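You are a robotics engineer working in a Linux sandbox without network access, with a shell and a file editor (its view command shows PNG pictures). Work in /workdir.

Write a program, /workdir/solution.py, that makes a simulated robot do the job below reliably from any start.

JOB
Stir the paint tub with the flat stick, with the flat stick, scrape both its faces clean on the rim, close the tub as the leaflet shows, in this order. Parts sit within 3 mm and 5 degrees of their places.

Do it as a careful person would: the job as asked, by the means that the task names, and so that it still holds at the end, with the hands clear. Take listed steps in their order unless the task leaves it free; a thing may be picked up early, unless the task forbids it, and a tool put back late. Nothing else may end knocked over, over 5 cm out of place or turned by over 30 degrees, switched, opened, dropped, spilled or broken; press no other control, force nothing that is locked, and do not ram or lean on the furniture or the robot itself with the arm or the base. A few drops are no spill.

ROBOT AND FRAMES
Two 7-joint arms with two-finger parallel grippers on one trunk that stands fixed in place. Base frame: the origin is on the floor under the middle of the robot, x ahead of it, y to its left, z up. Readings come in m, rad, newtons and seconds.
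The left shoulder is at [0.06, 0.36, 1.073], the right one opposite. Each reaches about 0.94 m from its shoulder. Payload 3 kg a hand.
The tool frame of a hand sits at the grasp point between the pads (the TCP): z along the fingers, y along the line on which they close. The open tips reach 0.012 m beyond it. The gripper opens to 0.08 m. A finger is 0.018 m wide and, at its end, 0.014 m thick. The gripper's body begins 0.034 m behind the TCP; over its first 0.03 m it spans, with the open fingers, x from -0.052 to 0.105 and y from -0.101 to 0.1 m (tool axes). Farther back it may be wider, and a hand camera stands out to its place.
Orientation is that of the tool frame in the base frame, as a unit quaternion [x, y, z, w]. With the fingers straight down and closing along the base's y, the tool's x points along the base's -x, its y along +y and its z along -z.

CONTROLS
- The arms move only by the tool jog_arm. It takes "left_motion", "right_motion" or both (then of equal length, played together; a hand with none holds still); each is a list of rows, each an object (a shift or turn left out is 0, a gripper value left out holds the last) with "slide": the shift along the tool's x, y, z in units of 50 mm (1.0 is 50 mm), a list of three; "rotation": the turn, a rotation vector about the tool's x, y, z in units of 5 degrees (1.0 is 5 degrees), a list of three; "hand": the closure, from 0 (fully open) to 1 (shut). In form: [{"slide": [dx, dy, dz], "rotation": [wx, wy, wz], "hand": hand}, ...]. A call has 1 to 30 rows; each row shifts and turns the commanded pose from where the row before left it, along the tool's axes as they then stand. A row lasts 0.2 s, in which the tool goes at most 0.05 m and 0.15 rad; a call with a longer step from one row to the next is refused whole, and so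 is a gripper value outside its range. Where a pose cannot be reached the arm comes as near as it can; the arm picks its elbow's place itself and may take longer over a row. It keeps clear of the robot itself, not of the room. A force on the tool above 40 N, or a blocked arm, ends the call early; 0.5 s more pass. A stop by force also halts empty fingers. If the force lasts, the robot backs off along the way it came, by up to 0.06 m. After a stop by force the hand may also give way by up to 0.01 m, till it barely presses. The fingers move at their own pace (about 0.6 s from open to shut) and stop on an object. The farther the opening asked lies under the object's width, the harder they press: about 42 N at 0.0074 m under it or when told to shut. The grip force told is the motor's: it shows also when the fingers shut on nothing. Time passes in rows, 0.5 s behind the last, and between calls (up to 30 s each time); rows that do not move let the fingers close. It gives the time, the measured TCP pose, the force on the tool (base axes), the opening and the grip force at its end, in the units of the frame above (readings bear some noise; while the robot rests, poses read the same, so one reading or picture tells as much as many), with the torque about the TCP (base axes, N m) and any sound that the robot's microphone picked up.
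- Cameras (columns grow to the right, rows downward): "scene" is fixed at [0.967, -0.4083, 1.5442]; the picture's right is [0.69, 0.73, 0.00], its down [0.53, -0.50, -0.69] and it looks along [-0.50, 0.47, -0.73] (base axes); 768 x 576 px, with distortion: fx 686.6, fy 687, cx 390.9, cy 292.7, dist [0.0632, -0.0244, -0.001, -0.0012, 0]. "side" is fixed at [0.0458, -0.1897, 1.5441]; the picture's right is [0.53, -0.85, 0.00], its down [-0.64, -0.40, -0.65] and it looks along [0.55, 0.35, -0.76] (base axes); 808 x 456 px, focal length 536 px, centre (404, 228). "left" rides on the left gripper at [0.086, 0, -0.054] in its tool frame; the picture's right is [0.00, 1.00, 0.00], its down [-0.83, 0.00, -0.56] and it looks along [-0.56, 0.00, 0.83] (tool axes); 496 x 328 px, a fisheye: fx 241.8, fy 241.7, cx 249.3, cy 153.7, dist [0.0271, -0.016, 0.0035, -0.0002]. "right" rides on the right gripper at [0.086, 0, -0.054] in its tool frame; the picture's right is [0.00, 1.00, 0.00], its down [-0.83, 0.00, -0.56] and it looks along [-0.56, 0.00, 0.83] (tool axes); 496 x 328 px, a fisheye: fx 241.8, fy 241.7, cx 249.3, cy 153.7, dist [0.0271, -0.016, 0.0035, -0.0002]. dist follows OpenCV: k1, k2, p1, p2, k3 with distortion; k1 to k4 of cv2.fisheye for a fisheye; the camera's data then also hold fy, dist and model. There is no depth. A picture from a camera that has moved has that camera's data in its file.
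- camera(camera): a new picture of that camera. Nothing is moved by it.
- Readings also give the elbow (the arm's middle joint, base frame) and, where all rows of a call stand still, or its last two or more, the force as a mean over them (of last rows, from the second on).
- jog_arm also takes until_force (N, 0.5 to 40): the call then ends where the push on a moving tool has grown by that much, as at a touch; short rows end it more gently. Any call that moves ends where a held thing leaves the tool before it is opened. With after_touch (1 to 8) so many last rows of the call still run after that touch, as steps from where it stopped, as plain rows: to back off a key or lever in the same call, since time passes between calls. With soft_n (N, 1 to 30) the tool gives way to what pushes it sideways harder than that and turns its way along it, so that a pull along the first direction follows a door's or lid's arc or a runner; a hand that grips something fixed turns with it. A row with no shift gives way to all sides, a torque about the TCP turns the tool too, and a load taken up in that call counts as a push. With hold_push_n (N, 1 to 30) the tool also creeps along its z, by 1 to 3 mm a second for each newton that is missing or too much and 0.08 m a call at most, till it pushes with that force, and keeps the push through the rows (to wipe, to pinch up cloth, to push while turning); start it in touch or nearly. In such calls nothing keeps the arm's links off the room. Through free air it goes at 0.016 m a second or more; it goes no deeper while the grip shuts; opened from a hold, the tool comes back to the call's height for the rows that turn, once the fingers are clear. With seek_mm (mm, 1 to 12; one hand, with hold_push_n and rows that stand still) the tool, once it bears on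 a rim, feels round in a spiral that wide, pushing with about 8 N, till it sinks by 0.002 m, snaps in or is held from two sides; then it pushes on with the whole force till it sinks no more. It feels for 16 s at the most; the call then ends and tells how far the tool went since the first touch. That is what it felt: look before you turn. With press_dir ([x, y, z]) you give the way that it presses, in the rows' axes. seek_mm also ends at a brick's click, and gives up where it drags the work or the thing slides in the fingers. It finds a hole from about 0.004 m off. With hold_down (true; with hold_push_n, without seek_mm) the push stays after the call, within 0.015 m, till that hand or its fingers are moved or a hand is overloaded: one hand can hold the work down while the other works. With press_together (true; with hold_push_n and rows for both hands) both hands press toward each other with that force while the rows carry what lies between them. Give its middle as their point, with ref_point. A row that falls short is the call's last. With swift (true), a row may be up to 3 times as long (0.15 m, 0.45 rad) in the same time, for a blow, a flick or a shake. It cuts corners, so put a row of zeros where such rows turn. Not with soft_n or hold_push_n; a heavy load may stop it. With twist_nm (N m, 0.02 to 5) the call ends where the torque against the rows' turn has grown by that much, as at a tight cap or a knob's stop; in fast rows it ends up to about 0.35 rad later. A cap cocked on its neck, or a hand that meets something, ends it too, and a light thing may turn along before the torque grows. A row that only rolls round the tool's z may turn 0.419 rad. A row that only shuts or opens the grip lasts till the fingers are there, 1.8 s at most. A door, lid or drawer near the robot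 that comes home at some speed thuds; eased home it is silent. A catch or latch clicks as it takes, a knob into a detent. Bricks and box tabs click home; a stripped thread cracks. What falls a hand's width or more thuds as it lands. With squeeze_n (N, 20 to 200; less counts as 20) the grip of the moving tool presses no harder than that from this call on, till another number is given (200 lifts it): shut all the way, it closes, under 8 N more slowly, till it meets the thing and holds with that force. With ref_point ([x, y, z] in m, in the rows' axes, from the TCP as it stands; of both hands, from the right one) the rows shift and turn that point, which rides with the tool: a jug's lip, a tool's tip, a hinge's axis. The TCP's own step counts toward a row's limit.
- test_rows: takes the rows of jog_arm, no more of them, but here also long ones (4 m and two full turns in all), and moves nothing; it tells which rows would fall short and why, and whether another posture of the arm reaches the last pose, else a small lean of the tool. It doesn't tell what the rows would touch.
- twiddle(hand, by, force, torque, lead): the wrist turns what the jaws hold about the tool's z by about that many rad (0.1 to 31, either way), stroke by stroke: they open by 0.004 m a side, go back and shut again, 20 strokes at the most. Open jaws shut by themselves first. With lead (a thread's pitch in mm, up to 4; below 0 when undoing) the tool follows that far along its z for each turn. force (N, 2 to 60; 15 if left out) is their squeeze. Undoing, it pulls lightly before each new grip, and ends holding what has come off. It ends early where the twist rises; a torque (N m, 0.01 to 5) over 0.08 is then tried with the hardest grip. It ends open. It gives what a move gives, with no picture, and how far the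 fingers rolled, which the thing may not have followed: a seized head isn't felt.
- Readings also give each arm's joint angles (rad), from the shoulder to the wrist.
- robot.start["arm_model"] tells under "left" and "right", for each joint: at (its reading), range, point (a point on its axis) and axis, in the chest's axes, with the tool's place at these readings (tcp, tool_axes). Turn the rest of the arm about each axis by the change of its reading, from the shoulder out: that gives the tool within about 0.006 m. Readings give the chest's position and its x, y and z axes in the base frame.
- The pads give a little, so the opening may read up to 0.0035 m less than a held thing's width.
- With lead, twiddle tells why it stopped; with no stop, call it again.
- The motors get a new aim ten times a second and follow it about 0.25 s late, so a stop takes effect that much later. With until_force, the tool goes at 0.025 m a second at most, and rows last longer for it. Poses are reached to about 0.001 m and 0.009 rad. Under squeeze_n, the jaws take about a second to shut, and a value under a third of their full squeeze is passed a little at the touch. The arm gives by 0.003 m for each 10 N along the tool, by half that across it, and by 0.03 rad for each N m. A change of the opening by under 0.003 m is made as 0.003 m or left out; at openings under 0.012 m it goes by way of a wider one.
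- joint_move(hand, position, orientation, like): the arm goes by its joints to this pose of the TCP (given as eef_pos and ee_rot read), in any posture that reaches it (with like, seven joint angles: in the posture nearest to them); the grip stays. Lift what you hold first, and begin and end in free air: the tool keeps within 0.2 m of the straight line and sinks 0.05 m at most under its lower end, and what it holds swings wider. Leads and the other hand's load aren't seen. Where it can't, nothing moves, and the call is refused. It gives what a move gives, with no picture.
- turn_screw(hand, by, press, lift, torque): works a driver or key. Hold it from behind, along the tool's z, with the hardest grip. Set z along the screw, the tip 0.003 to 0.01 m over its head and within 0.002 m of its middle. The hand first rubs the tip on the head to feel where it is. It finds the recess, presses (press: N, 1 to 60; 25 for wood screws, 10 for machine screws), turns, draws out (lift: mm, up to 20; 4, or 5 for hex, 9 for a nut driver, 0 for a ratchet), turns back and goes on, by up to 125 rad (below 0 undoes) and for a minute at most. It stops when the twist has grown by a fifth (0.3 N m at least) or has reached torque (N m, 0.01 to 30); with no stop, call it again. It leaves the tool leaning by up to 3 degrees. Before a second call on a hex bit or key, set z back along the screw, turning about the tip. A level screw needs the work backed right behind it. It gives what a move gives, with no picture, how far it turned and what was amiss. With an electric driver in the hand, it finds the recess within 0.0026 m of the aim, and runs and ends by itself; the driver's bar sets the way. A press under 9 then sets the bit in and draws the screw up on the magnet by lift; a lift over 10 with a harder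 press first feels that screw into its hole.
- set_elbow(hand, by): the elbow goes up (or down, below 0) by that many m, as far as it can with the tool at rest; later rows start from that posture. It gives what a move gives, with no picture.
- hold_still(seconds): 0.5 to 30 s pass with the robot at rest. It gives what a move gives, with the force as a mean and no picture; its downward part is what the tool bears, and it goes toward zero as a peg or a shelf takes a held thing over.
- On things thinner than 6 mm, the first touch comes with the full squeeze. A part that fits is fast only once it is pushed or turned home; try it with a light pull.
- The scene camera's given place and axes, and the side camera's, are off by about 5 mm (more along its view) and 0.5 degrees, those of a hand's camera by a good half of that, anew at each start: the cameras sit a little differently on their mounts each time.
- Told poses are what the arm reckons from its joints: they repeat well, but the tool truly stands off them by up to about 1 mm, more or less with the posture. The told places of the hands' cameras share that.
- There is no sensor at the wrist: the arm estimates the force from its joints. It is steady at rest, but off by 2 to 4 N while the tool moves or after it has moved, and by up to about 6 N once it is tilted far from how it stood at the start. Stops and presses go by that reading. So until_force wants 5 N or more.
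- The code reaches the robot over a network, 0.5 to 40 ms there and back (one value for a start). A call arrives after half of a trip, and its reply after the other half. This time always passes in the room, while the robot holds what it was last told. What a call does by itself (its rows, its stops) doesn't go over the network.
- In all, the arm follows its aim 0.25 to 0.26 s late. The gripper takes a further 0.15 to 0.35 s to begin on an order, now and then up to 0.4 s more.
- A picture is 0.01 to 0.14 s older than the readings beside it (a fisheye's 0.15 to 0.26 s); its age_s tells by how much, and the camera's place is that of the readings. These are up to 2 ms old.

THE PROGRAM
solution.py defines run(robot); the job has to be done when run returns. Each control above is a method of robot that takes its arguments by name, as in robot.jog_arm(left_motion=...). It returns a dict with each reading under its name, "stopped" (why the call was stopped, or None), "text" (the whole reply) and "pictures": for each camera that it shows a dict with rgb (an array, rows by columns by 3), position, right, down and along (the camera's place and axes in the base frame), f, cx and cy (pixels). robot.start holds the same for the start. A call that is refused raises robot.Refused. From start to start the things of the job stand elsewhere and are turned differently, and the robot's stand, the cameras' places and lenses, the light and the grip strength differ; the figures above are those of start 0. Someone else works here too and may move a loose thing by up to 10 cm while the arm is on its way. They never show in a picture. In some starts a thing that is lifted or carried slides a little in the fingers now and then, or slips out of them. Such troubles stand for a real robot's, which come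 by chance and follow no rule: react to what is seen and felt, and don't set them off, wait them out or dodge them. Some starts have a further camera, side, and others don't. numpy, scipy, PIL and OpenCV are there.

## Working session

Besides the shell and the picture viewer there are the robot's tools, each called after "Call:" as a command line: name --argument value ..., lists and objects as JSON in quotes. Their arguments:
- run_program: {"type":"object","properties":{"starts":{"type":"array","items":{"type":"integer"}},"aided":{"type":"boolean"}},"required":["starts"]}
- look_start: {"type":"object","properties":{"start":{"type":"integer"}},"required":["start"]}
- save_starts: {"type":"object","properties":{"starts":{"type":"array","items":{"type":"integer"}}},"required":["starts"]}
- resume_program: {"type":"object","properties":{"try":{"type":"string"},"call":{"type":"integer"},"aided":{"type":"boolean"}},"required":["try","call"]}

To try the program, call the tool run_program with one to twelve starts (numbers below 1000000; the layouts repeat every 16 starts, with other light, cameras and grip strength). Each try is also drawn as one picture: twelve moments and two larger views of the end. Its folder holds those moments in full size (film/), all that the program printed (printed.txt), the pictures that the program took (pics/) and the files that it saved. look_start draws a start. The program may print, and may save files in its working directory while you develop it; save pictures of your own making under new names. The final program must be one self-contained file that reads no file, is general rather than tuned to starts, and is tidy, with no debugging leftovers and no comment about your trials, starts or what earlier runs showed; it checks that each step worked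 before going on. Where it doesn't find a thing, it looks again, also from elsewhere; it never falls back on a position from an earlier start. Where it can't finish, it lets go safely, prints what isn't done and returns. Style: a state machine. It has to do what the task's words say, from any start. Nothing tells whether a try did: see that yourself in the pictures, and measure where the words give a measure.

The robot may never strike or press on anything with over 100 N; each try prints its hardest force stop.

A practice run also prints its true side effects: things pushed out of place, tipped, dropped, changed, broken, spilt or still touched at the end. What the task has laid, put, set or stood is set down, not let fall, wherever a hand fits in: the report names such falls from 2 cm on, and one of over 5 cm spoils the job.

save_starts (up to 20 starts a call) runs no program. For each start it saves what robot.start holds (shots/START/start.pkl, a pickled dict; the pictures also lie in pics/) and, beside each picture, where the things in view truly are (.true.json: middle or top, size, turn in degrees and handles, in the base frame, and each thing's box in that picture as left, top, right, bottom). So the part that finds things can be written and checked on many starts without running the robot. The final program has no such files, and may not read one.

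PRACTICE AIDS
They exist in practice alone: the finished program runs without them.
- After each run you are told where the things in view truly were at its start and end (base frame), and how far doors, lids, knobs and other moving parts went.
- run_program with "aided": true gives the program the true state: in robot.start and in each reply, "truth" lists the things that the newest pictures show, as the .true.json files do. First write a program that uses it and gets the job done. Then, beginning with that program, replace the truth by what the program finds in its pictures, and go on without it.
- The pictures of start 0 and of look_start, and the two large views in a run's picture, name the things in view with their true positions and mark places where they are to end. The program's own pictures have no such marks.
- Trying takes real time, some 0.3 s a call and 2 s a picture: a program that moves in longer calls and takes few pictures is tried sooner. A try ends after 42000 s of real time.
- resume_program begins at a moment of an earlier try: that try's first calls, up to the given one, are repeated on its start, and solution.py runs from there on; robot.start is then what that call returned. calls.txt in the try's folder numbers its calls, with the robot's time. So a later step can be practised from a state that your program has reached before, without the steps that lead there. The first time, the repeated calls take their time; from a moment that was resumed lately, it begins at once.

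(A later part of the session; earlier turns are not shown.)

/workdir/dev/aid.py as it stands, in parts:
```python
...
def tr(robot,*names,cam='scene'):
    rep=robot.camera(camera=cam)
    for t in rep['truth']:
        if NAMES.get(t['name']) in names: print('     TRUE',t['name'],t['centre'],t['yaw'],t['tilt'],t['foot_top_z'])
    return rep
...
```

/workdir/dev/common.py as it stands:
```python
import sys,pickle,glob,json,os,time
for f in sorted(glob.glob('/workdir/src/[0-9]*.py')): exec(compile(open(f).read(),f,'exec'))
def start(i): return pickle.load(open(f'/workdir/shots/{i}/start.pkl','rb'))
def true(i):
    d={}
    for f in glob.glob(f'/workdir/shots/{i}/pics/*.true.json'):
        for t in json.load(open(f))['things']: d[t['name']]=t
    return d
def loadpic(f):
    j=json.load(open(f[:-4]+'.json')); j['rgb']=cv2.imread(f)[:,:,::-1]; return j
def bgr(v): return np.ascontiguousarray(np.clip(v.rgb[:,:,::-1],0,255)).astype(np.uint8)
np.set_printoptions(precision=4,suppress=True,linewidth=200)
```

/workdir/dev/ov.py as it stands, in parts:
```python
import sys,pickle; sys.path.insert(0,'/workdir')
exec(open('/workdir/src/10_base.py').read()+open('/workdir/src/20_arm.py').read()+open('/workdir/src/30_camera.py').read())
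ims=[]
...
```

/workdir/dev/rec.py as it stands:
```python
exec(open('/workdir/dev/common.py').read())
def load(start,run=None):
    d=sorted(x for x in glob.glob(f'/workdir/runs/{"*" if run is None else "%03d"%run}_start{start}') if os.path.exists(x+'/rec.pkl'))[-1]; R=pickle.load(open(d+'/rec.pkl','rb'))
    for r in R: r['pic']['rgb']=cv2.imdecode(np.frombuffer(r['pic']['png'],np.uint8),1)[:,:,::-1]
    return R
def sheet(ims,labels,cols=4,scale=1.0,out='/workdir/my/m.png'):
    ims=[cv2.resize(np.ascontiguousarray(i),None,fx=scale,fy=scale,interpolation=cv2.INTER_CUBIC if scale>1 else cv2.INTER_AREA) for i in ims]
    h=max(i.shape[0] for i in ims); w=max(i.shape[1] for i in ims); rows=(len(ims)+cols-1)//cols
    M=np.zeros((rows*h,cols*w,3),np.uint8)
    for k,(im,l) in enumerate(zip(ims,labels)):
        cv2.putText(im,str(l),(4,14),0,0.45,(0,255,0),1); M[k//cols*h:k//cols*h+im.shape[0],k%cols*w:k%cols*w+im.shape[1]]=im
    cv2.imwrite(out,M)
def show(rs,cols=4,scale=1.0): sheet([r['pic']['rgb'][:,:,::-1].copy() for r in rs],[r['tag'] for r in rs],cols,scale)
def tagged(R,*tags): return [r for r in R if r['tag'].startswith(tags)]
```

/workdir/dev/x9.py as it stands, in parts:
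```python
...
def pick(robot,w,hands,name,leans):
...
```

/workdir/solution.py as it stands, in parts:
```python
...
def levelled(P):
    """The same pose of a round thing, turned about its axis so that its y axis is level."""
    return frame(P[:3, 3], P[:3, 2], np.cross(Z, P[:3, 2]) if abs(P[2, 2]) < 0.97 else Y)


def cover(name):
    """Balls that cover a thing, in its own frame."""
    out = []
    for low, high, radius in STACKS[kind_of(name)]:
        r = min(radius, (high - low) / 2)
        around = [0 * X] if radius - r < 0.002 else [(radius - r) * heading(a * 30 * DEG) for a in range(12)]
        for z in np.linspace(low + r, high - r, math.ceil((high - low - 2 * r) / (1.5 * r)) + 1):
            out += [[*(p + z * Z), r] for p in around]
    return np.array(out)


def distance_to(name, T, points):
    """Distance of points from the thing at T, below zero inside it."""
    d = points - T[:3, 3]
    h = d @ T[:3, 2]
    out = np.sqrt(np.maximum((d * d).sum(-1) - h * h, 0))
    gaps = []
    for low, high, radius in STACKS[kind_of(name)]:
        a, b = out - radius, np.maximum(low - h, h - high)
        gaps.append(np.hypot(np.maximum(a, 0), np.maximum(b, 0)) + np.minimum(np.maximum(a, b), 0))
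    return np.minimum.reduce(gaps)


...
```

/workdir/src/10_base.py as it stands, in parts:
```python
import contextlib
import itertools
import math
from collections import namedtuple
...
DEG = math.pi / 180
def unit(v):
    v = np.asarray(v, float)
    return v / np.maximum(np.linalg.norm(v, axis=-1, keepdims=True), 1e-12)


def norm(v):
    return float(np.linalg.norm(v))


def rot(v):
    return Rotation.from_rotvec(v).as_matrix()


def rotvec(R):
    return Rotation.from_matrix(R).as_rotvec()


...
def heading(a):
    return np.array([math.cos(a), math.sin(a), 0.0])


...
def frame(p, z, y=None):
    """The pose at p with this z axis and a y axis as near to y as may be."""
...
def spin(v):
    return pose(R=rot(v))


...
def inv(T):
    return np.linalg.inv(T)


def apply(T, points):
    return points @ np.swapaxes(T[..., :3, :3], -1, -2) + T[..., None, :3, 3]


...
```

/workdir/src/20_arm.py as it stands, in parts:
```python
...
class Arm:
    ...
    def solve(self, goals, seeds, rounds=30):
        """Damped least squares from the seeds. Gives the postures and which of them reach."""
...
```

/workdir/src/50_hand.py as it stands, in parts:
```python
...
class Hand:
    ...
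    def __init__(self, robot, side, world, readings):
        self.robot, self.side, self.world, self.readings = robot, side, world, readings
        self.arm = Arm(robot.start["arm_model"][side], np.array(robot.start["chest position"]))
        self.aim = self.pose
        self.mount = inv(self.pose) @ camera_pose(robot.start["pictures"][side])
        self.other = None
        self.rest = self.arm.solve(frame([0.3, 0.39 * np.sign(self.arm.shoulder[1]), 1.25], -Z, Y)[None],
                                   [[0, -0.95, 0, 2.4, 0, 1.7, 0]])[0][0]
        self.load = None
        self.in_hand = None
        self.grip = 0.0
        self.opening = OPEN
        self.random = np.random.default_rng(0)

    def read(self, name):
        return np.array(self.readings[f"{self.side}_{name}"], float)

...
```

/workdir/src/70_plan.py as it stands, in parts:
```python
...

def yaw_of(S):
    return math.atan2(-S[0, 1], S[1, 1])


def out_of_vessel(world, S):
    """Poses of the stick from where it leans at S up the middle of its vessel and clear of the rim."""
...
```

View /workdir/my/m.png

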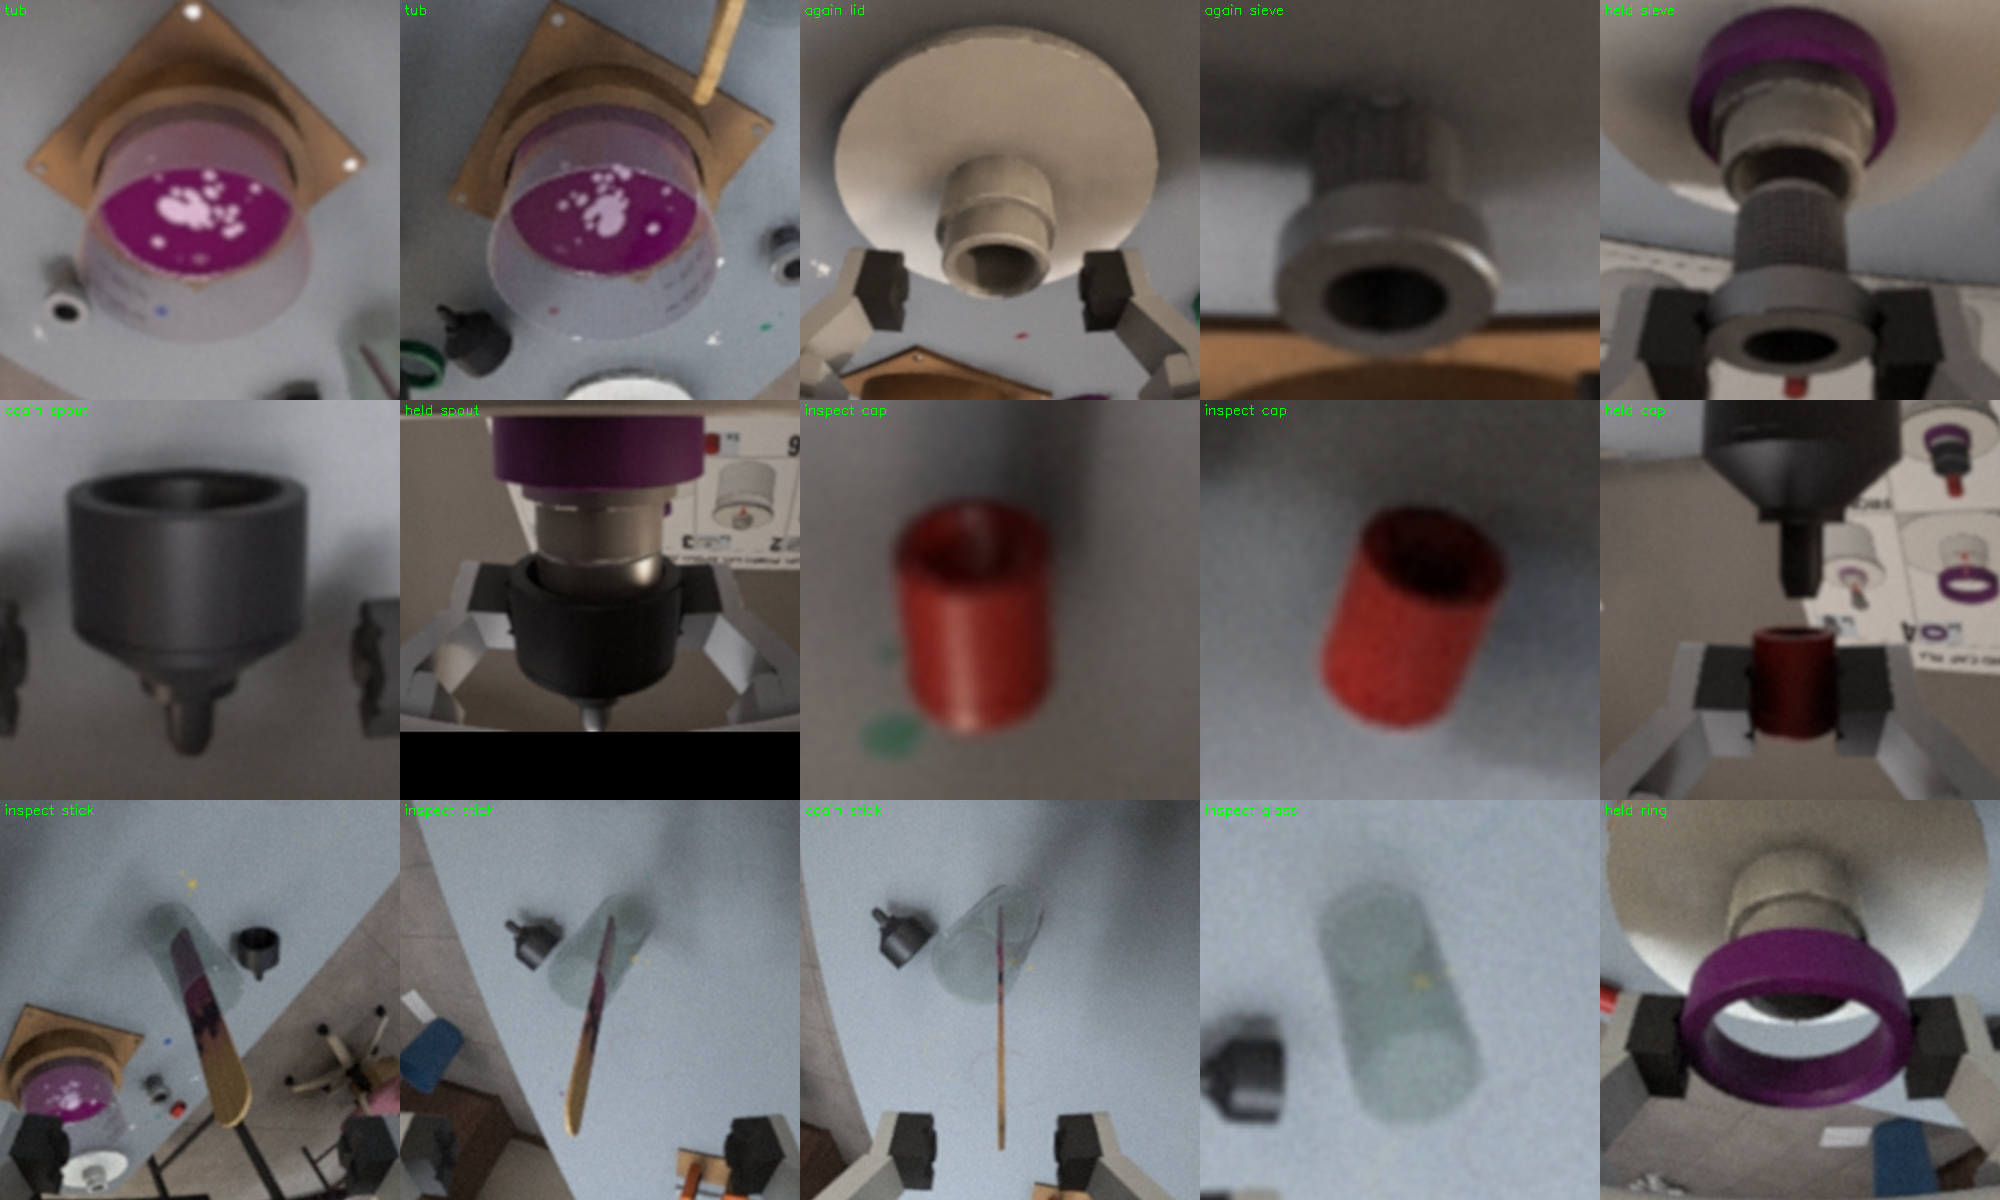

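```bash
cd /workdir && cat > src/30_camera.py <<'E'
# ---------------------------------------------------------------- the hands' cameras

def camera_pose(picture):
    return frame(picture["position"], picture["along"], np.array(picture["down"]))


class View:
    """One picture of a hand's fisheye camera, with the state of that hand."""

    def __init__(self, picture, hand):
        self.hand, self.tool, self.opening, self.told = hand, hand.pose, hand.width, camera_pose(picture)
        self.focal = np.array([picture["f"], picture["fy"]])
        self.centre = np.array([picture["cx"], picture["cy"]])
        self.dist = picture["dist"]
        self.rgb = np.asarray(picture["rgb"], np.float32)
        self.tone = np.log(self.rgb + 25)
        logs = np.log(cv2.GaussianBlur(self.rgb, (0, 0), 0.8) + 8)
        self.brightness = logs.max(-1)
        chroma = logs[..., [0, 2]] - logs[..., 1:2]
        self.chroma = chroma - np.median(chroma[:220, 100:-100], axis=(0, 1))

    @property
    def pose(self):
        return self.told @ self.hand.camera_error

    @property
    def eye(self):
        return self.pose[:3, 3]

    def project(self, points):
        c = (points - self.eye) @ self.pose[:3, :3]
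        r = np.maximum(np.hypot(c[..., 0], c[..., 1]), 1e-9)
        t, k = np.minimum(np.arctan2(r, c[..., 2]), 1.5), self.dist
        bent = t * (1 + t ** 2 * (k[0] + t ** 2 * (k[1] + t ** 2 * (k[2] + t ** 2 * k[3]))))
        return c[..., :2] * (bent / r)[..., None] * self.focal + self.centre

    def sample(self, image, points):
        """The values of an image of this view where these points of the room are seen."""
        pixels = self.project(points).astype(np.float32).reshape(-1, 2)
        count = len(pixels)
        pixels = np.pad(pixels, ((0, -count % 1024), (0, 0))).reshape(-1, 1024, 2)
        values = cv2.remap(image, pixels, None, cv2.INTER_LINEAR, borderMode=cv2.BORDER_REPLICATE)
        return values.reshape(-1, *image.shape[2:])[:count].reshape(points.shape[:-1] + image.shape[2:])

    def pixel_steps(self, points, tangents):
        """Shifts in the room that move points of a line by one pixel across it and along it."""
        ray = points - self.eye
        size = np.linalg.norm(ray, axis=-1, keepdims=True) / self.focal[0]
        across = unit(np.cross(ray, tangents))
        return across * size, unit(np.cross(across, ray)) * size

    def shows(self, points):
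        """Whether points lie in the picture and clear of the camera's own gripper."""
        pixels = self.project(points)
        seen = ((pixels > 4) & (pixels < np.array(self.rgb.shape[1::-1]) - 5)).all(-1)
        seen &= np.linalg.norm(pixels - self.centre, axis=-1) < 1.06 * self.focal[0]
        start, way = sight_lines(self.tool, points, self.eye)
        start_right, way_right = start * [1, -1, 1], way * [1, -1, 1]
        for low, high in FINGER_BOXES + self.opening / 2 * Y:
            seen &= ~(crosses_box(start, way, low, high) | crosses_box(start_right, way_right, low, high))
        return seen & ~crosses_box(start, way, *PALM_BOX)


E
cat > src/25_shapes.py <<'E'
# ---------------------------------------------------------------- the shapes of things

TABLE = 0.74
TUB_FLOOR, TUB_HEIGHT, PAINT_LEVEL = 0.006, 0.08, 0.035
STICK_LENGTH = 0.2
LEAFLET_HALF, LEAFLET_RISE, LEAFLET_RUN, LEAFLET_DEPTH = 0.21, 0.265, 0.135, 0.195


def mm(values):
    return np.array(values, float) / 1000


# Round things, along their own z from the foot up: the corners (height, radius) of the outside, and other rims.
PROFILES = {
    "tub": mm([(0, 60), (20, 60), (20, 50), (80, 50)]),
    "glass": mm([(0, 24), (100, 24)]),
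    "lid": mm([(0, 54.5), (10.3, 54.5), (10.3, 17.5), (29, 17.5), (29, 15), (41, 15)]),
    "ring": mm([(0, 24), (13, 24)]),
    "sieve": mm([(0, 11), (22, 11), (22, 15), (30, 15)]),
    "spout": mm([(0, 20.5), (23, 20.5), (33.5, 8.7), (36, 8.7), (36, 4.4), (47, 4.4), (51, 3.4)]),
    "cap": mm([(0, 8.4), (21, 8.4)]),
}
RIMS = {"lid": mm([(41, 12)]), "ring": mm([(0, 19), (13, 19)]), "sieve": mm([(30, 8.5)]), "spout": mm([(0, 16.5)])}

# Flat things: their plane in the thing's frame, the corners of the outline in it, and half the thickness.
SLABS = {
    "tub": (pose([0, 0, -TUB_FLOOR / 2]), mm([(-65, -65), (65, -65), (65, 65), (-65, 65)]), TUB_FLOOR / 2),
    "stick": (spin(X * 90 * DEG), mm([(-12.5, 8), (-9, 2), (-4, 0), (4, 0), (9, 2), (12.5, 8), (12.5, 190),
                                      (9, 197), (4, 200), (-4, 200), (-9, 197), (-12.5, 190)]), 0.001),
    "leaflet": (spin(X * math.atan2(LEAFLET_RISE, LEAFLET_RUN)),
                mm([(-210, 0), (210, 0), (210, 297), (-210, 297)]), 0.0005),
}

# What the camera sees of its own gripper, in the tool frame; the finger is the one at +y, with the jaws shut.
FINGER_BOXES = mm([[(-9.5, -0.8, -10), (9.5, 14.5, 12.5)], [(-10, 5, -20), (10, 24, 0)], [(-11, 12, -36), (11, 36, -14)]])
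PALM_BOX = mm([(-33, -110, -100), (33, 110, -33)])

# How the parts can lie on the table: tilt of the axis and height of the foot. The first is the handiest.
RESTS = {
    "lid": [(0.0, 0.0)],
    "ring": [(0.0, 0.0)],
    "sieve": [(0.0, 0.0)],
    "spout": [(90 * DEG, 0.0205), (121 * DEG, 0.0295), (0.0, 0.0)],
    "cap": [(90 * DEG, 0.0084), (0.0, 0.0)],
}


def kind_of(name):
    return name.split()[-1]


def levelled(P):
    """The same pose of a round thing, turned about its axis so that its y axis is level."""
    return frame(P[:3, 3], P[:3, 2], np.cross(Z, P[:3, 2]) if abs(P[2, 2]) < 0.97 else Y)


def yaw_of(P):
    return math.atan2(-P[0, 1], P[1, 1])


@functools.cache
def cylinders(kind, pick=max):
    """Cylinders (from, to, radius) round a thing or, with pick=min, inside it."""
    if kind == "stick":
        return [(0.0, STICK_LENGTH, 0.0125)]
    out = [(-TUB_FLOOR, 0.0, 0.092)] if kind == "tub" and pick is max else []
    for a, b in zip(PROFILES[kind], PROFILES[kind][1:]):
        if b[0] > a[0]:
            cuts = np.linspace(a, b, 2 + int(abs(b[1] - a[1]) / 0.004))
            out += [(p[0], q[0], pick(p[1], q[1])) for p, q in zip(cuts, cuts[1:])]
    return out


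def middle_of(name, T):
    return T[..., :3, 3] + T[..., :3, 2] * cylinders(kind_of(name))[-1][1] / 2


def cover(name):
    """Balls that cover a thing, in its own frame."""
    out = []
    for low, high, radius in cylinders(kind_of(name)):
        r = min(radius, max(high - low, 0.006) / 2)
        around = [0 * X] if radius - r < 0.002 else [(radius - r) * heading(a * 30 * DEG) for a in range(12)]
        for z in np.linspace(low + r, high - r, math.ceil(max(high - low - 2 * r, 0) / (1.5 * r)) + 1):
            out += [[*(p + z * Z), r] for p in around]
    return np.array(out)


def distance_to(name, T, points):
    """Distance of points from the thing at T, below zero inside it."""
    local = (points - T[:3, 3]) @ T[:3, :3]
    x, y, z = np.moveaxis(local, -1, 0)
    if name == "leaflet":
        front = (z * LEAFLET_RUN - y * LEAFLET_RISE) / math.hypot(LEAFLET_RUN, LEAFLET_RISE)
        return np.maximum.reduce([np.abs(x) - LEAFLET_HALF, front, z - LEAFLET_RISE, y - LEAFLET_DEPTH]) - 0.004
    gaps = []
    for low, high, radius in cylinders(kind_of(name)):
        a, b = np.hypot(x, y) - radius, np.maximum(low - z, z - high)
        gaps.append(np.hypot(np.maximum(a, 0), np.maximum(b, 0)) + np.minimum(np.maximum(a, b), 0))
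    return np.minimum.reduce(gaps)


def sight_lines(T, points, eye):
    """Starts and ways of the lines from points to the eye, in the frame T."""
    return (points - T[:3, 3]) @ T[:3, :3], (eye - points) @ T[:3, :3]


def span(start, way, low, high):
    """The stretch (0 to 1) of lines in which a coordinate lies between low and high."""
    way = np.where(np.abs(way) < 1e-9, 1e-9, way)
    a, b = (low - start) / way, (high - start) / way
    return np.maximum(np.minimum(a, b), 0), np.minimum(np.maximum(a, b), 1)


def crosses_box(start, way, low, high):
    first, last = span(start, way, low, high)
    return first.max(-1) < last.min(-1)


def crosses_round(kind, start, way, margin):
    nearest = -(start[..., :2] * way[..., :2]).sum(-1) / np.maximum((way[..., :2] ** 2).sum(-1), 1e-12)
    hit = np.zeros(nearest.shape, bool)
    for low, high, radius in cylinders(kind, min):
        first, last = span(start[..., 2], way[..., 2], low - margin, high + margin)
        t = np.clip(nearest, first, last)
        hit |= (first < last) & (np.hypot(start[..., 0] + t * way[..., 0], start[..., 1] + t * way[..., 1]) < radius + margin)
    return hit


def hides(name, T, points, eye, margin):
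    """Whether the thing at T, grown by the margin, stands between points and the eye."""
    kind = kind_of(name)
    if kind in PROFILES:
        return crosses_round(kind, *sight_lines(T, points, eye), margin)
    plane, corners, half = SLABS[kind]
    return crosses_box(*sight_lines(T @ plane, points, eye),
                       np.r_[corners.min(0), -half] - margin, np.r_[corners.max(0), half] + margin)


def round_lines(kind, eye, spacing):
    """Points and directions on the rims and on the flanks of a round thing, for each eye in its frame."""
    profile = PROFILES[kind]
    closed = np.vstack([[0, 0], profile, [profile[-1, 0], 0]])
    ways = unit(np.diff(closed, axis=0))
    convex = ways[:-1, 1] * ways[1:, 0] - ways[:-1, 0] * ways[1:, 1] > 0.4
    for height, radius in [*profile[convex], *RIMS.get(kind, [])]:
        a = np.linspace(0, 2 * math.pi, max(round(2 * math.pi * radius / spacing), 8), endpoint=False)
        out = np.broadcast_to(heading(a), (len(eye), len(a), 3))
        yield radius * out + height * Z, np.cross(Z, out)
    for (h0, r0), (h1, r1) in zip(profile, profile[1:]):
        if h1 - h0 > 0.003:
            touch = (r0 - (eye[:, 2] - h0) * (r0 - r1) / (h1 - h0)) / np.maximum(np.hypot(eye[:, 0], eye[:, 1]), 1e-6)
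            count = max(round((h1 - h0) / spacing), 1)
            s = ((np.arange(count) + 0.5) / count)[:, None]
            for side in (1, -1):
                out = heading(np.arctan2(eye[:, 1], eye[:, 0]) + side * np.arccos(np.clip(touch, -1, 1)))[:, None]
                along = ((r1 - r0) * out + (h1 - h0) * Z) * (np.abs(touch) < 1)[:, None, None]
                yield r0 * out + h0 * Z + s * along, along + 0 * s


def flat_lines(kind, eye, spacing):
    """Points and directions on the silhouette of a flat thing, for each eye in its frame."""
    plane, corners, half = SLABS[kind]
    eye = apply(inv(plane), eye)
    corners = np.pad(corners, ((0, 0), (0, 1)))
    for a, b in zip(corners, np.roll(corners, -1, 0)):
        count = max(round(norm(b - a) / spacing), 1)
        edge_seen = (eye - a) @ np.cross(b - a, Z) > 0
        depth = half * np.sign(eye[:, 2]) * np.where(edge_seen, -1, 1)
        points = a + np.outer((np.arange(count) + 0.5) / count, b - a) + depth[:, None, None] * Z
        yield apply(plane, points), 0 * points + plane[:3, :3] @ (b - a)


def outline(name, poses, eye, spacing):
    """For each pose of a thing: points on its edges, their directions, and which of them it does not hide itself."""
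    kind = kind_of(name)
    eye = apply(inv(poses), eye[None])[:, 0]
    lines = [*(round_lines(kind, eye, spacing) if kind in PROFILES else ()),
             *(flat_lines(kind, eye, spacing) if kind in SLABS else ())]
    points, tangents = (np.concatenate(parts, 1) for parts in zip(*lines))
    seen = tangents.any(-1)
    if kind in PROFILES:
        seen &= ~crosses_round(kind, points, eye[:, None] - points, -0.0002)
    return apply(poses, points), tangents @ np.swapaxes(poses[:, :3, :3], 1, 2), seen


E
cat > src/40_world.py <<'E'
# ---------------------------------------------------------------- the room

SIDE_LIMIT = 0.58


class World:
    """Where things were last seen, how far balls stay from them, and what they hide."""

    def __init__(self):
        self.things = {}
        self.footholds = []

    @contextlib.contextmanager
    def without(self, name):
        things = self.things
        self.things = {other: T for other, T in things.items() if other != name}
        try:
            yield
        finally:
            self.things = things

    def gap_to_things(self, spheres, skip=()):
        gap = SIDE_LIMIT - np.abs(spheres[..., 1])
        for name, T in self.things.items():
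            if name not in skip:
                gap = np.minimum(gap, distance_to(name, T, spheres[..., :3]))
        return (gap - spheres[..., 3]).min(-1)

    @staticmethod
    def gap_to_table(spheres):
        return (spheres[..., 2] - spheres[..., 3] - TABLE).min(-1)

    def gap(self, spheres, skip=()):
        return np.minimum(self.gap_to_things(spheres, skip), self.gap_to_table(spheres))

    def in_sight(self, view, points, name, margin=0.0015):
        """Whether the view shows these points of the named thing; the glass hides nothing."""
        seen = view.shows(points)
        live = np.nonzero(seen)
        hidden = np.zeros(len(live[0]), bool)
        for other, T in self.things.items():
            if other not in (name, "glass"):
                hidden |= hides(other, T, points[live], view.eye, margin)
        seen[live] = ~hidden
        return seen


E
cat > src/60_fit.py <<'E'
# ---------------------------------------------------------------- matching outlines to pictures

# How far a pose may be off: shifts (m) and turns (rad) along and about the axes that go with it; 0 is fixed.
Give = namedtuple("Give", "axes pivot spread")


def size_of(name):
    kind = kind_of(name)
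    return max(SLABS[kind][1].max() / 2 if kind in SLABS else 0, PROFILES[kind][:, 1].max() if kind in PROFILES else 0)


def edge_peaks(view, points, tangents, reach):
    """The edges near points of an outline: their offsets across it (px) and their clearness, from 0 to 1."""
    across, along = view.pixel_steps(points, tangents)
    steps = np.arange(-reach - 1, reach + 1.1, 0.5)
    probes = points[:, None, None] + steps[:, None, None] * across[:, None, None] + np.outer([-1, 0, 1], [1, 1, 1]) * along[:, None, None]
    colours = view.sample(view.rgb, probes).mean(2)
    change = np.linalg.norm(colours[:, 2:] - colours[:, :-2], axis=-1)
    before, here, after = change[:, :-2], change[:, 1:-1], change[:, 2:]
    offsets = steps[2:-2] + 0.25 * (before - after) / np.minimum(before - 2 * here + after, -1e-6)
    noise = 6 + 0.03 * colours[:, 2:-2].sum(-1)
    peak = (here >= before) & (here > after)
    return np.where(peak, offsets, 99), peak * here ** 2 / (here ** 2 + noise ** 2), across


def lever(points, across, give):
    """How far (px) points move across their outline for each shift and turn of the pose."""
    gradient = across / (across ** 2).sum(-1, keepdims=True)
    return np.hstack([gradient @ give.axes, np.cross(points - give.pivot, gradient) @ give.axes])


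def moved(T, give, change):
    turn = rot(give.axes @ change[3:])
    return pose(give.pivot + turn @ (T[:3, 3] - give.pivot) + give.axes @ change[:3], turn @ T[:3, :3])


def refine(world, views, poses, gives, cameras=(), reaches=(5, 3, 2)):
    """Moves things (poses and gives by name), and the listed hands' cameras, till outlines lie on the edges seen."""
    poses, names = dict(poses), list(poses)
    spread = np.concatenate([gives[name].spread for name in names] + [[0.003] * 3 + [0.006] * 3] * len(cameras))
    total = np.zeros(len(spread))
    for reach in reaches:
        rows = []
        for view, (k, name) in itertools.product(views, enumerate(names)):
            spacing = max(2.5 * norm(poses[name][:3, 3] - view.eye) / view.focal[0], size_of(name) / 16)
            points, tangents, seen = (a[0] for a in outline(name, poses[name][None], view.eye, spacing))
            seen &= world.in_sight(view, points, name)
            if seen.any():
                offsets, clearness, across = edge_peaks(view, points[seen], tangents[seen], reach)
                J = np.zeros((len(offsets), len(spread)))
                J[:, 6 * k:6 * k + 6] = lever(points[seen], across, gives[name])
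                if view.hand in cameras:
                    c = 6 * (len(names) + cameras.index(view.hand))
                    J[:, c:c + 6] = -lever(points[seen], across, Give(view.pose[:3, :3], view.eye, None))
                rows.append((J * spread, offsets, clearness))
        if not rows:
            break
        J, offsets, clearness = (np.vstack(parts) for parts in zip(*rows))
        change, each = np.zeros(len(spread)), np.arange(len(J))
        for width in reach * np.array([0.7, 0.7, 0.5, 0.5, 0.35, 0.35]):
            merit = clearness ** 2 * np.exp(-0.5 * ((offsets - (J @ change)[:, None]) / width) ** 2)
            best = merit.argmax(1)
            weighted = J.T * merit[each, best]
            change = np.linalg.solve(weighted @ J + np.eye(len(spread)), weighted @ offsets[each, best] - total)
        total += change
        changes = (change * spread).reshape(-1, 6)
        for name, step in zip(names, changes):
            poses[name] = moved(poses[name], gives[name], step)
        for hand, step in zip(cameras, changes[len(names):]):
            hand.camera_error = hand.camera_error @ pose(step[:3], rot(step[3:]))
    return poses


def match(world, views, name, poses, blur=1.0):
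    """For each pose of a thing: how well (up to 1) the views show edges along its outline, and how much of it."""
    merit, shown = np.zeros(len(poses)), np.zeros(len(poses))
    for view in views:
        points, tangents, own = outline(name, poses, view.eye, size_of(name) / (3 if len(poses) > 20 else 8))
        seen = own & world.in_sight(view, points, name)
        if seen.any():
            image = cv2.GaussianBlur(view.tone, (0, 0), 0.7 * blur)
            across, along = (((view.sample(image, points[seen] + 1.2 * blur * step)
                               - view.sample(image, points[seen] - 1.2 * blur * step)) ** 2).sum(-1)
                             for step in view.pixel_steps(points[seen], tangents[seen]))
            value = np.zeros(seen.shape)
            value[seen] = (across - along) / (across + along + 0.012)
            merit += value.sum(1) / own.sum(1)
            shown += seen.sum(1) / own.sum(1)
    return merit / (shown + 0.1), shown


E
python3 - <<'E'
s=open('/workdir/src/10_base.py').read()
s=s.replace("    return np.array([math.cos(a), math.sin(a), 0.0])","    return np.stack([np.cos(a), np.sin(a), np.zeros_like(a)], -1)").replace("import itertools\n","import functools\nimport itertools\n")
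open('/workdir/src/10_base.py','w').write(s)
s=open('/workdir/src/70_plan.py').read()
s=s.replace('''def yaw_of(S):
    return math.atan2(-S[0, 1], S[1, 1])


''','')
open('/workdir/src/70_plan.py','w').write(s)
s=open('/workdir/src/50_hand.py').read()
s=s.replace('''        self.other = None
''','''        self.camera_error = pose()
        self.other = None
''')
open('/workdir/src/50_hand.py','w').write(s)
E
cat >> dev/rec.py <<'E'
class FH:
    def __init__(s,side): s.side=side; s.camera_error=pose()
def views_of(R):
    H={k:FH(k) for k in('left','right')}
    for r in R:
        h=H[r['side']]; h.pose=r['tool']; h.width=r['width']; r['v']=View(r['pic'],h)
    return H
def draw(w,v,poses,k=2,centre=None,size=None,out=400,mask=False):
    if centre is None: M=np.array([[1/k,0,-.5+.5/k],[0,1/k,-.5+.5/k]]); shape=(496*k,328*k)
    else:
        u=v.project(centre); s=size/norm(centre-v.eye)*242; M=np.array([[2*s/out,0,u[0]-s],[0,2*s/out,u[1]-s]]); shape=(out,out)
    im=cv2.warpAffine(bgr(v),M,shape,flags=cv2.INTER_CUBIC|cv2.WARP_INVERSE_MAP)
    if centre is not None: im=(255*(im/max(np.percentile(im,98),1)).clip(0,1)**0.8).astype(np.uint8)
    for n,T in poses.items():
        p,t,seen=(a[0] for a in outline(n,T[None],v.eye,size_of(n)/(10 if centre is not None else 6))); vis=w.in_sight(v,p,n)
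        for q,a,b in zip((v.project(p)-M[:,2])/M[0,0],seen,vis):
            if a and np.abs(q).max()<5000: cv2.circle(im,(int(q[0]*16),int(q[1]*16)),16,(0,255,0) if b else (0,0,255),-1,cv2.LINE_AA,4)
    return im
def resting_give(name,T):
    if name=='stick': return Give(np.eye(3),middle_of(name,T),np.array([.01,.01,.002,.1,.1,.2]))
    return Give(np.eye(3),T[:3,3] if name=='leaflet' else middle_of(name,T),np.array([.01,.01,0,0,0,0.3 if name in('tub','leaflet') or T[2,2]<.9 else 0]))
E
cat > /tmp/t.py <<'E'
exec(open('/workdir/dev/rec.py').read())
for st in (16,17,18,19,20,21,22):
    R=load(st); H=views_of(R); w=World(); tr=dict(R[11]['truth']); tr['tub']=pose(tr['tub'][:3,3]); 
    for n in tr:
        if n not in('stick','leaflet') and tr[n][2,2]>.9: tr[n][2,3]=TABLE+(n=='tub')*TUB_FLOOR
    w.things=dict(tr); V=[r['v'] for r in R[:12]]; t=time.time()
    names=[n for n in tr]
    for k in range(2):
        w.things.update(refine(w,V,{n:w.things[n] for n in names},{n:resting_give(n,w.things[n]) for n in names},list(H.values())))
    print(st,'%.1fs'%(time.time()-t),*[(h.side[0],(h.camera_error[:3,3]*1000).round(1),(rotvec(h.camera_error[:3,:3])/DEG).round(2)) for h in H.values()])
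    print('   ',*[f"{n}{((w.things[n]-tr[n])[:2,3]*1000).round(1)}m{match(w,V,n,w.things[n][None])[0][0]:.2f}" for n in names])
    if st==20: sheet([draw(w,V[i],w.things) for i in (1,5,8,10)],range(4),2)
E
python3 /tmp/t.py
```

```text
16 2.2s ('l', array([-2. ,  1.7,  5.8]), array([-0.41, -0.05,  0.12])) ('r', array([ 0.7,  3.7, -0.9]), array([ 0.1 ,  0.22, -0.01]))
    stick[ 1.5 -0.1]m0.85 tub[-0.7 -0.3]m0.53 ring[0.1 0.4]m0.81 sieve[0.5 0.2]m0.73 lid[-0.5 -0.4]m0.72 spout[ 1.7 -1.1]m0.58 cap[ 1.7 -0.9]m0.70 leaflet[1.8 2.8]m0.75 glass[ 1.7 -0. ]m0.56 yellow ring[-0.   0.3]m0.88 green ring[-0.5  0.1]m0.79
17 2.2s ('l', array([ 2.1, -3.9, -0.2]), array([-0.56, -0.03,  0.06])) ('r', array([-0.9,  2.7,  2.5]), array([ 0.09,  0.03, -0.33]))
    stick[ 0.3 -0.3]m0.83 tub[-0.8 -0.1]m0.54 ring[0.2 0.4]m0.82 sieve[0.4 0.5]m0.68 lid[ 0.4 -0.2]m0.73 spout[0.9 0.3]m0.51 cap[0.1 0.2]m0.66 leaflet[-0.8  2.7]m0.64 glass[ 0.5 -0.7]m0.51 yellow ring[0.5 0.1]m0.87 green ring[0.5 0.1]m0.81
18 2.2s ('l', array([-1.2, -2.2, -6.8]), array([-0.16, -0.17, -0.04])) ('r', array([ 4.1, -1. , -5.6]), array([ 0.1 , -0.16,  0.05]))
    stick[1.  0.9]m0.83 tub[-0.7  1.2]m0.52 ring[ 1.  -0.8]m0.82 sieve[ 0.  -0.1]m0.69 lid[-0.6 -0.5]m0.71 spout[-0.5  0.3]m0.62 cap[-1.   1.4]m0.73 yellow ring[-0.6  0.6]m0.88 leaflet[-1.8  3.7]m0.71 green ring[-0.7  0.3]m0.78 glass[ 1.2 -0. ]m0.55
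19 2.1s ('l', array([-0.1, -0.4,  0.5]), array([ 0.04,  0.6 , -0.02])) ('r', array([-0.9,  0.3,  0.1]), array([0.06, 0.21, 0.  ]))
    stick[0.7 0.2]m0.79 tub[-1.   0.1]m0.51 ring[ 0.3 -0.5]m0.82 sieve[-0.9  0.4]m0.55 lid[ 0.4 -1.1]m0.71 spout[ 1.3 -0.2]m0.57 cap[1.3 0.2]m0.59 leaflet[0.4 2.5]m0.68 glass[0.4 0.8]m0.55 yellow ring[-0.6 -1. ]m0.86 green ring[-0.3 -1.3]m0.80
20 2.2s ('l', array([ 2.9,  0.4, -3.5]), array([-0.27, -0.06, -0.21])) ('r', array([ 0.6, -1.8, -0.1]), array([0.22, 0.31, 0.07]))
    stick[0.6 0.4]m0.82 tub[0.5 2.3]m0.49 ring[0.4 0.8]m0.80 sieve[0.1 0.8]m0.66 lid[-0.7  0.6]m0.71 spout[-0.1  0.2]m0.51 cap[0.5 0.2]m0.63 leaflet[-0.   3.9]m0.75 yellow ring[0.4 1.4]m0.85 green ring[0.2 1.4]m0.77 glass[3.6 0.2]m0.49
21 2.0s ('l', array([ 2.4, -1.5, -0.4]), array([-0.15,  0.49, -0.17])) ('r', array([ 4.1,  0.9, -4.6]), array([ 0.18, -0.13, -0.19]))
    stick[ 0.6 -0.6]m0.86 tub[-1.   0.4]m0.51 ring[-0.6 -0.2]m0.83 sieve[-0.4 -0.2]m0.65 lid[ 0.4 -0.4]m0.72 spout[ 0.9 -0.7]m0.58 cap[-0.8 -0.1]m0.67 leaflet[-1.7  3.3]m0.74 glass[0.8 0. ]m0.53 yellow ring[-0.5  0.1]m0.87 green ring[-0.2 -0.2]m0.80
22 1.9s ('l', array([-1.8,  4.1, -0.7]), array([-0.28,  0.58, -0.65])) ('r', array([1.3, 2.1, 2.1]), array([ 0.08, -0.05, -0.3 ]))
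    stick[0.2 0.3]m0.83 tub[0.7 1.2]m0.50 ring[ 0.7 -0.3]m0.81 sieve[-0.3 -0.1]m0.56 lid[ 0.5 -0.4]m0.71 spout[ 0.6 -0.4]m0.64 cap[0.5 0.5]m0.62 leaflet[0.  2.6]m0.75 yellow ring[ 0.2 -0.8]m0.86 glass[-0.7 -0.1]m0.56 green ring[ 0.6 -0.7]m0.80
```

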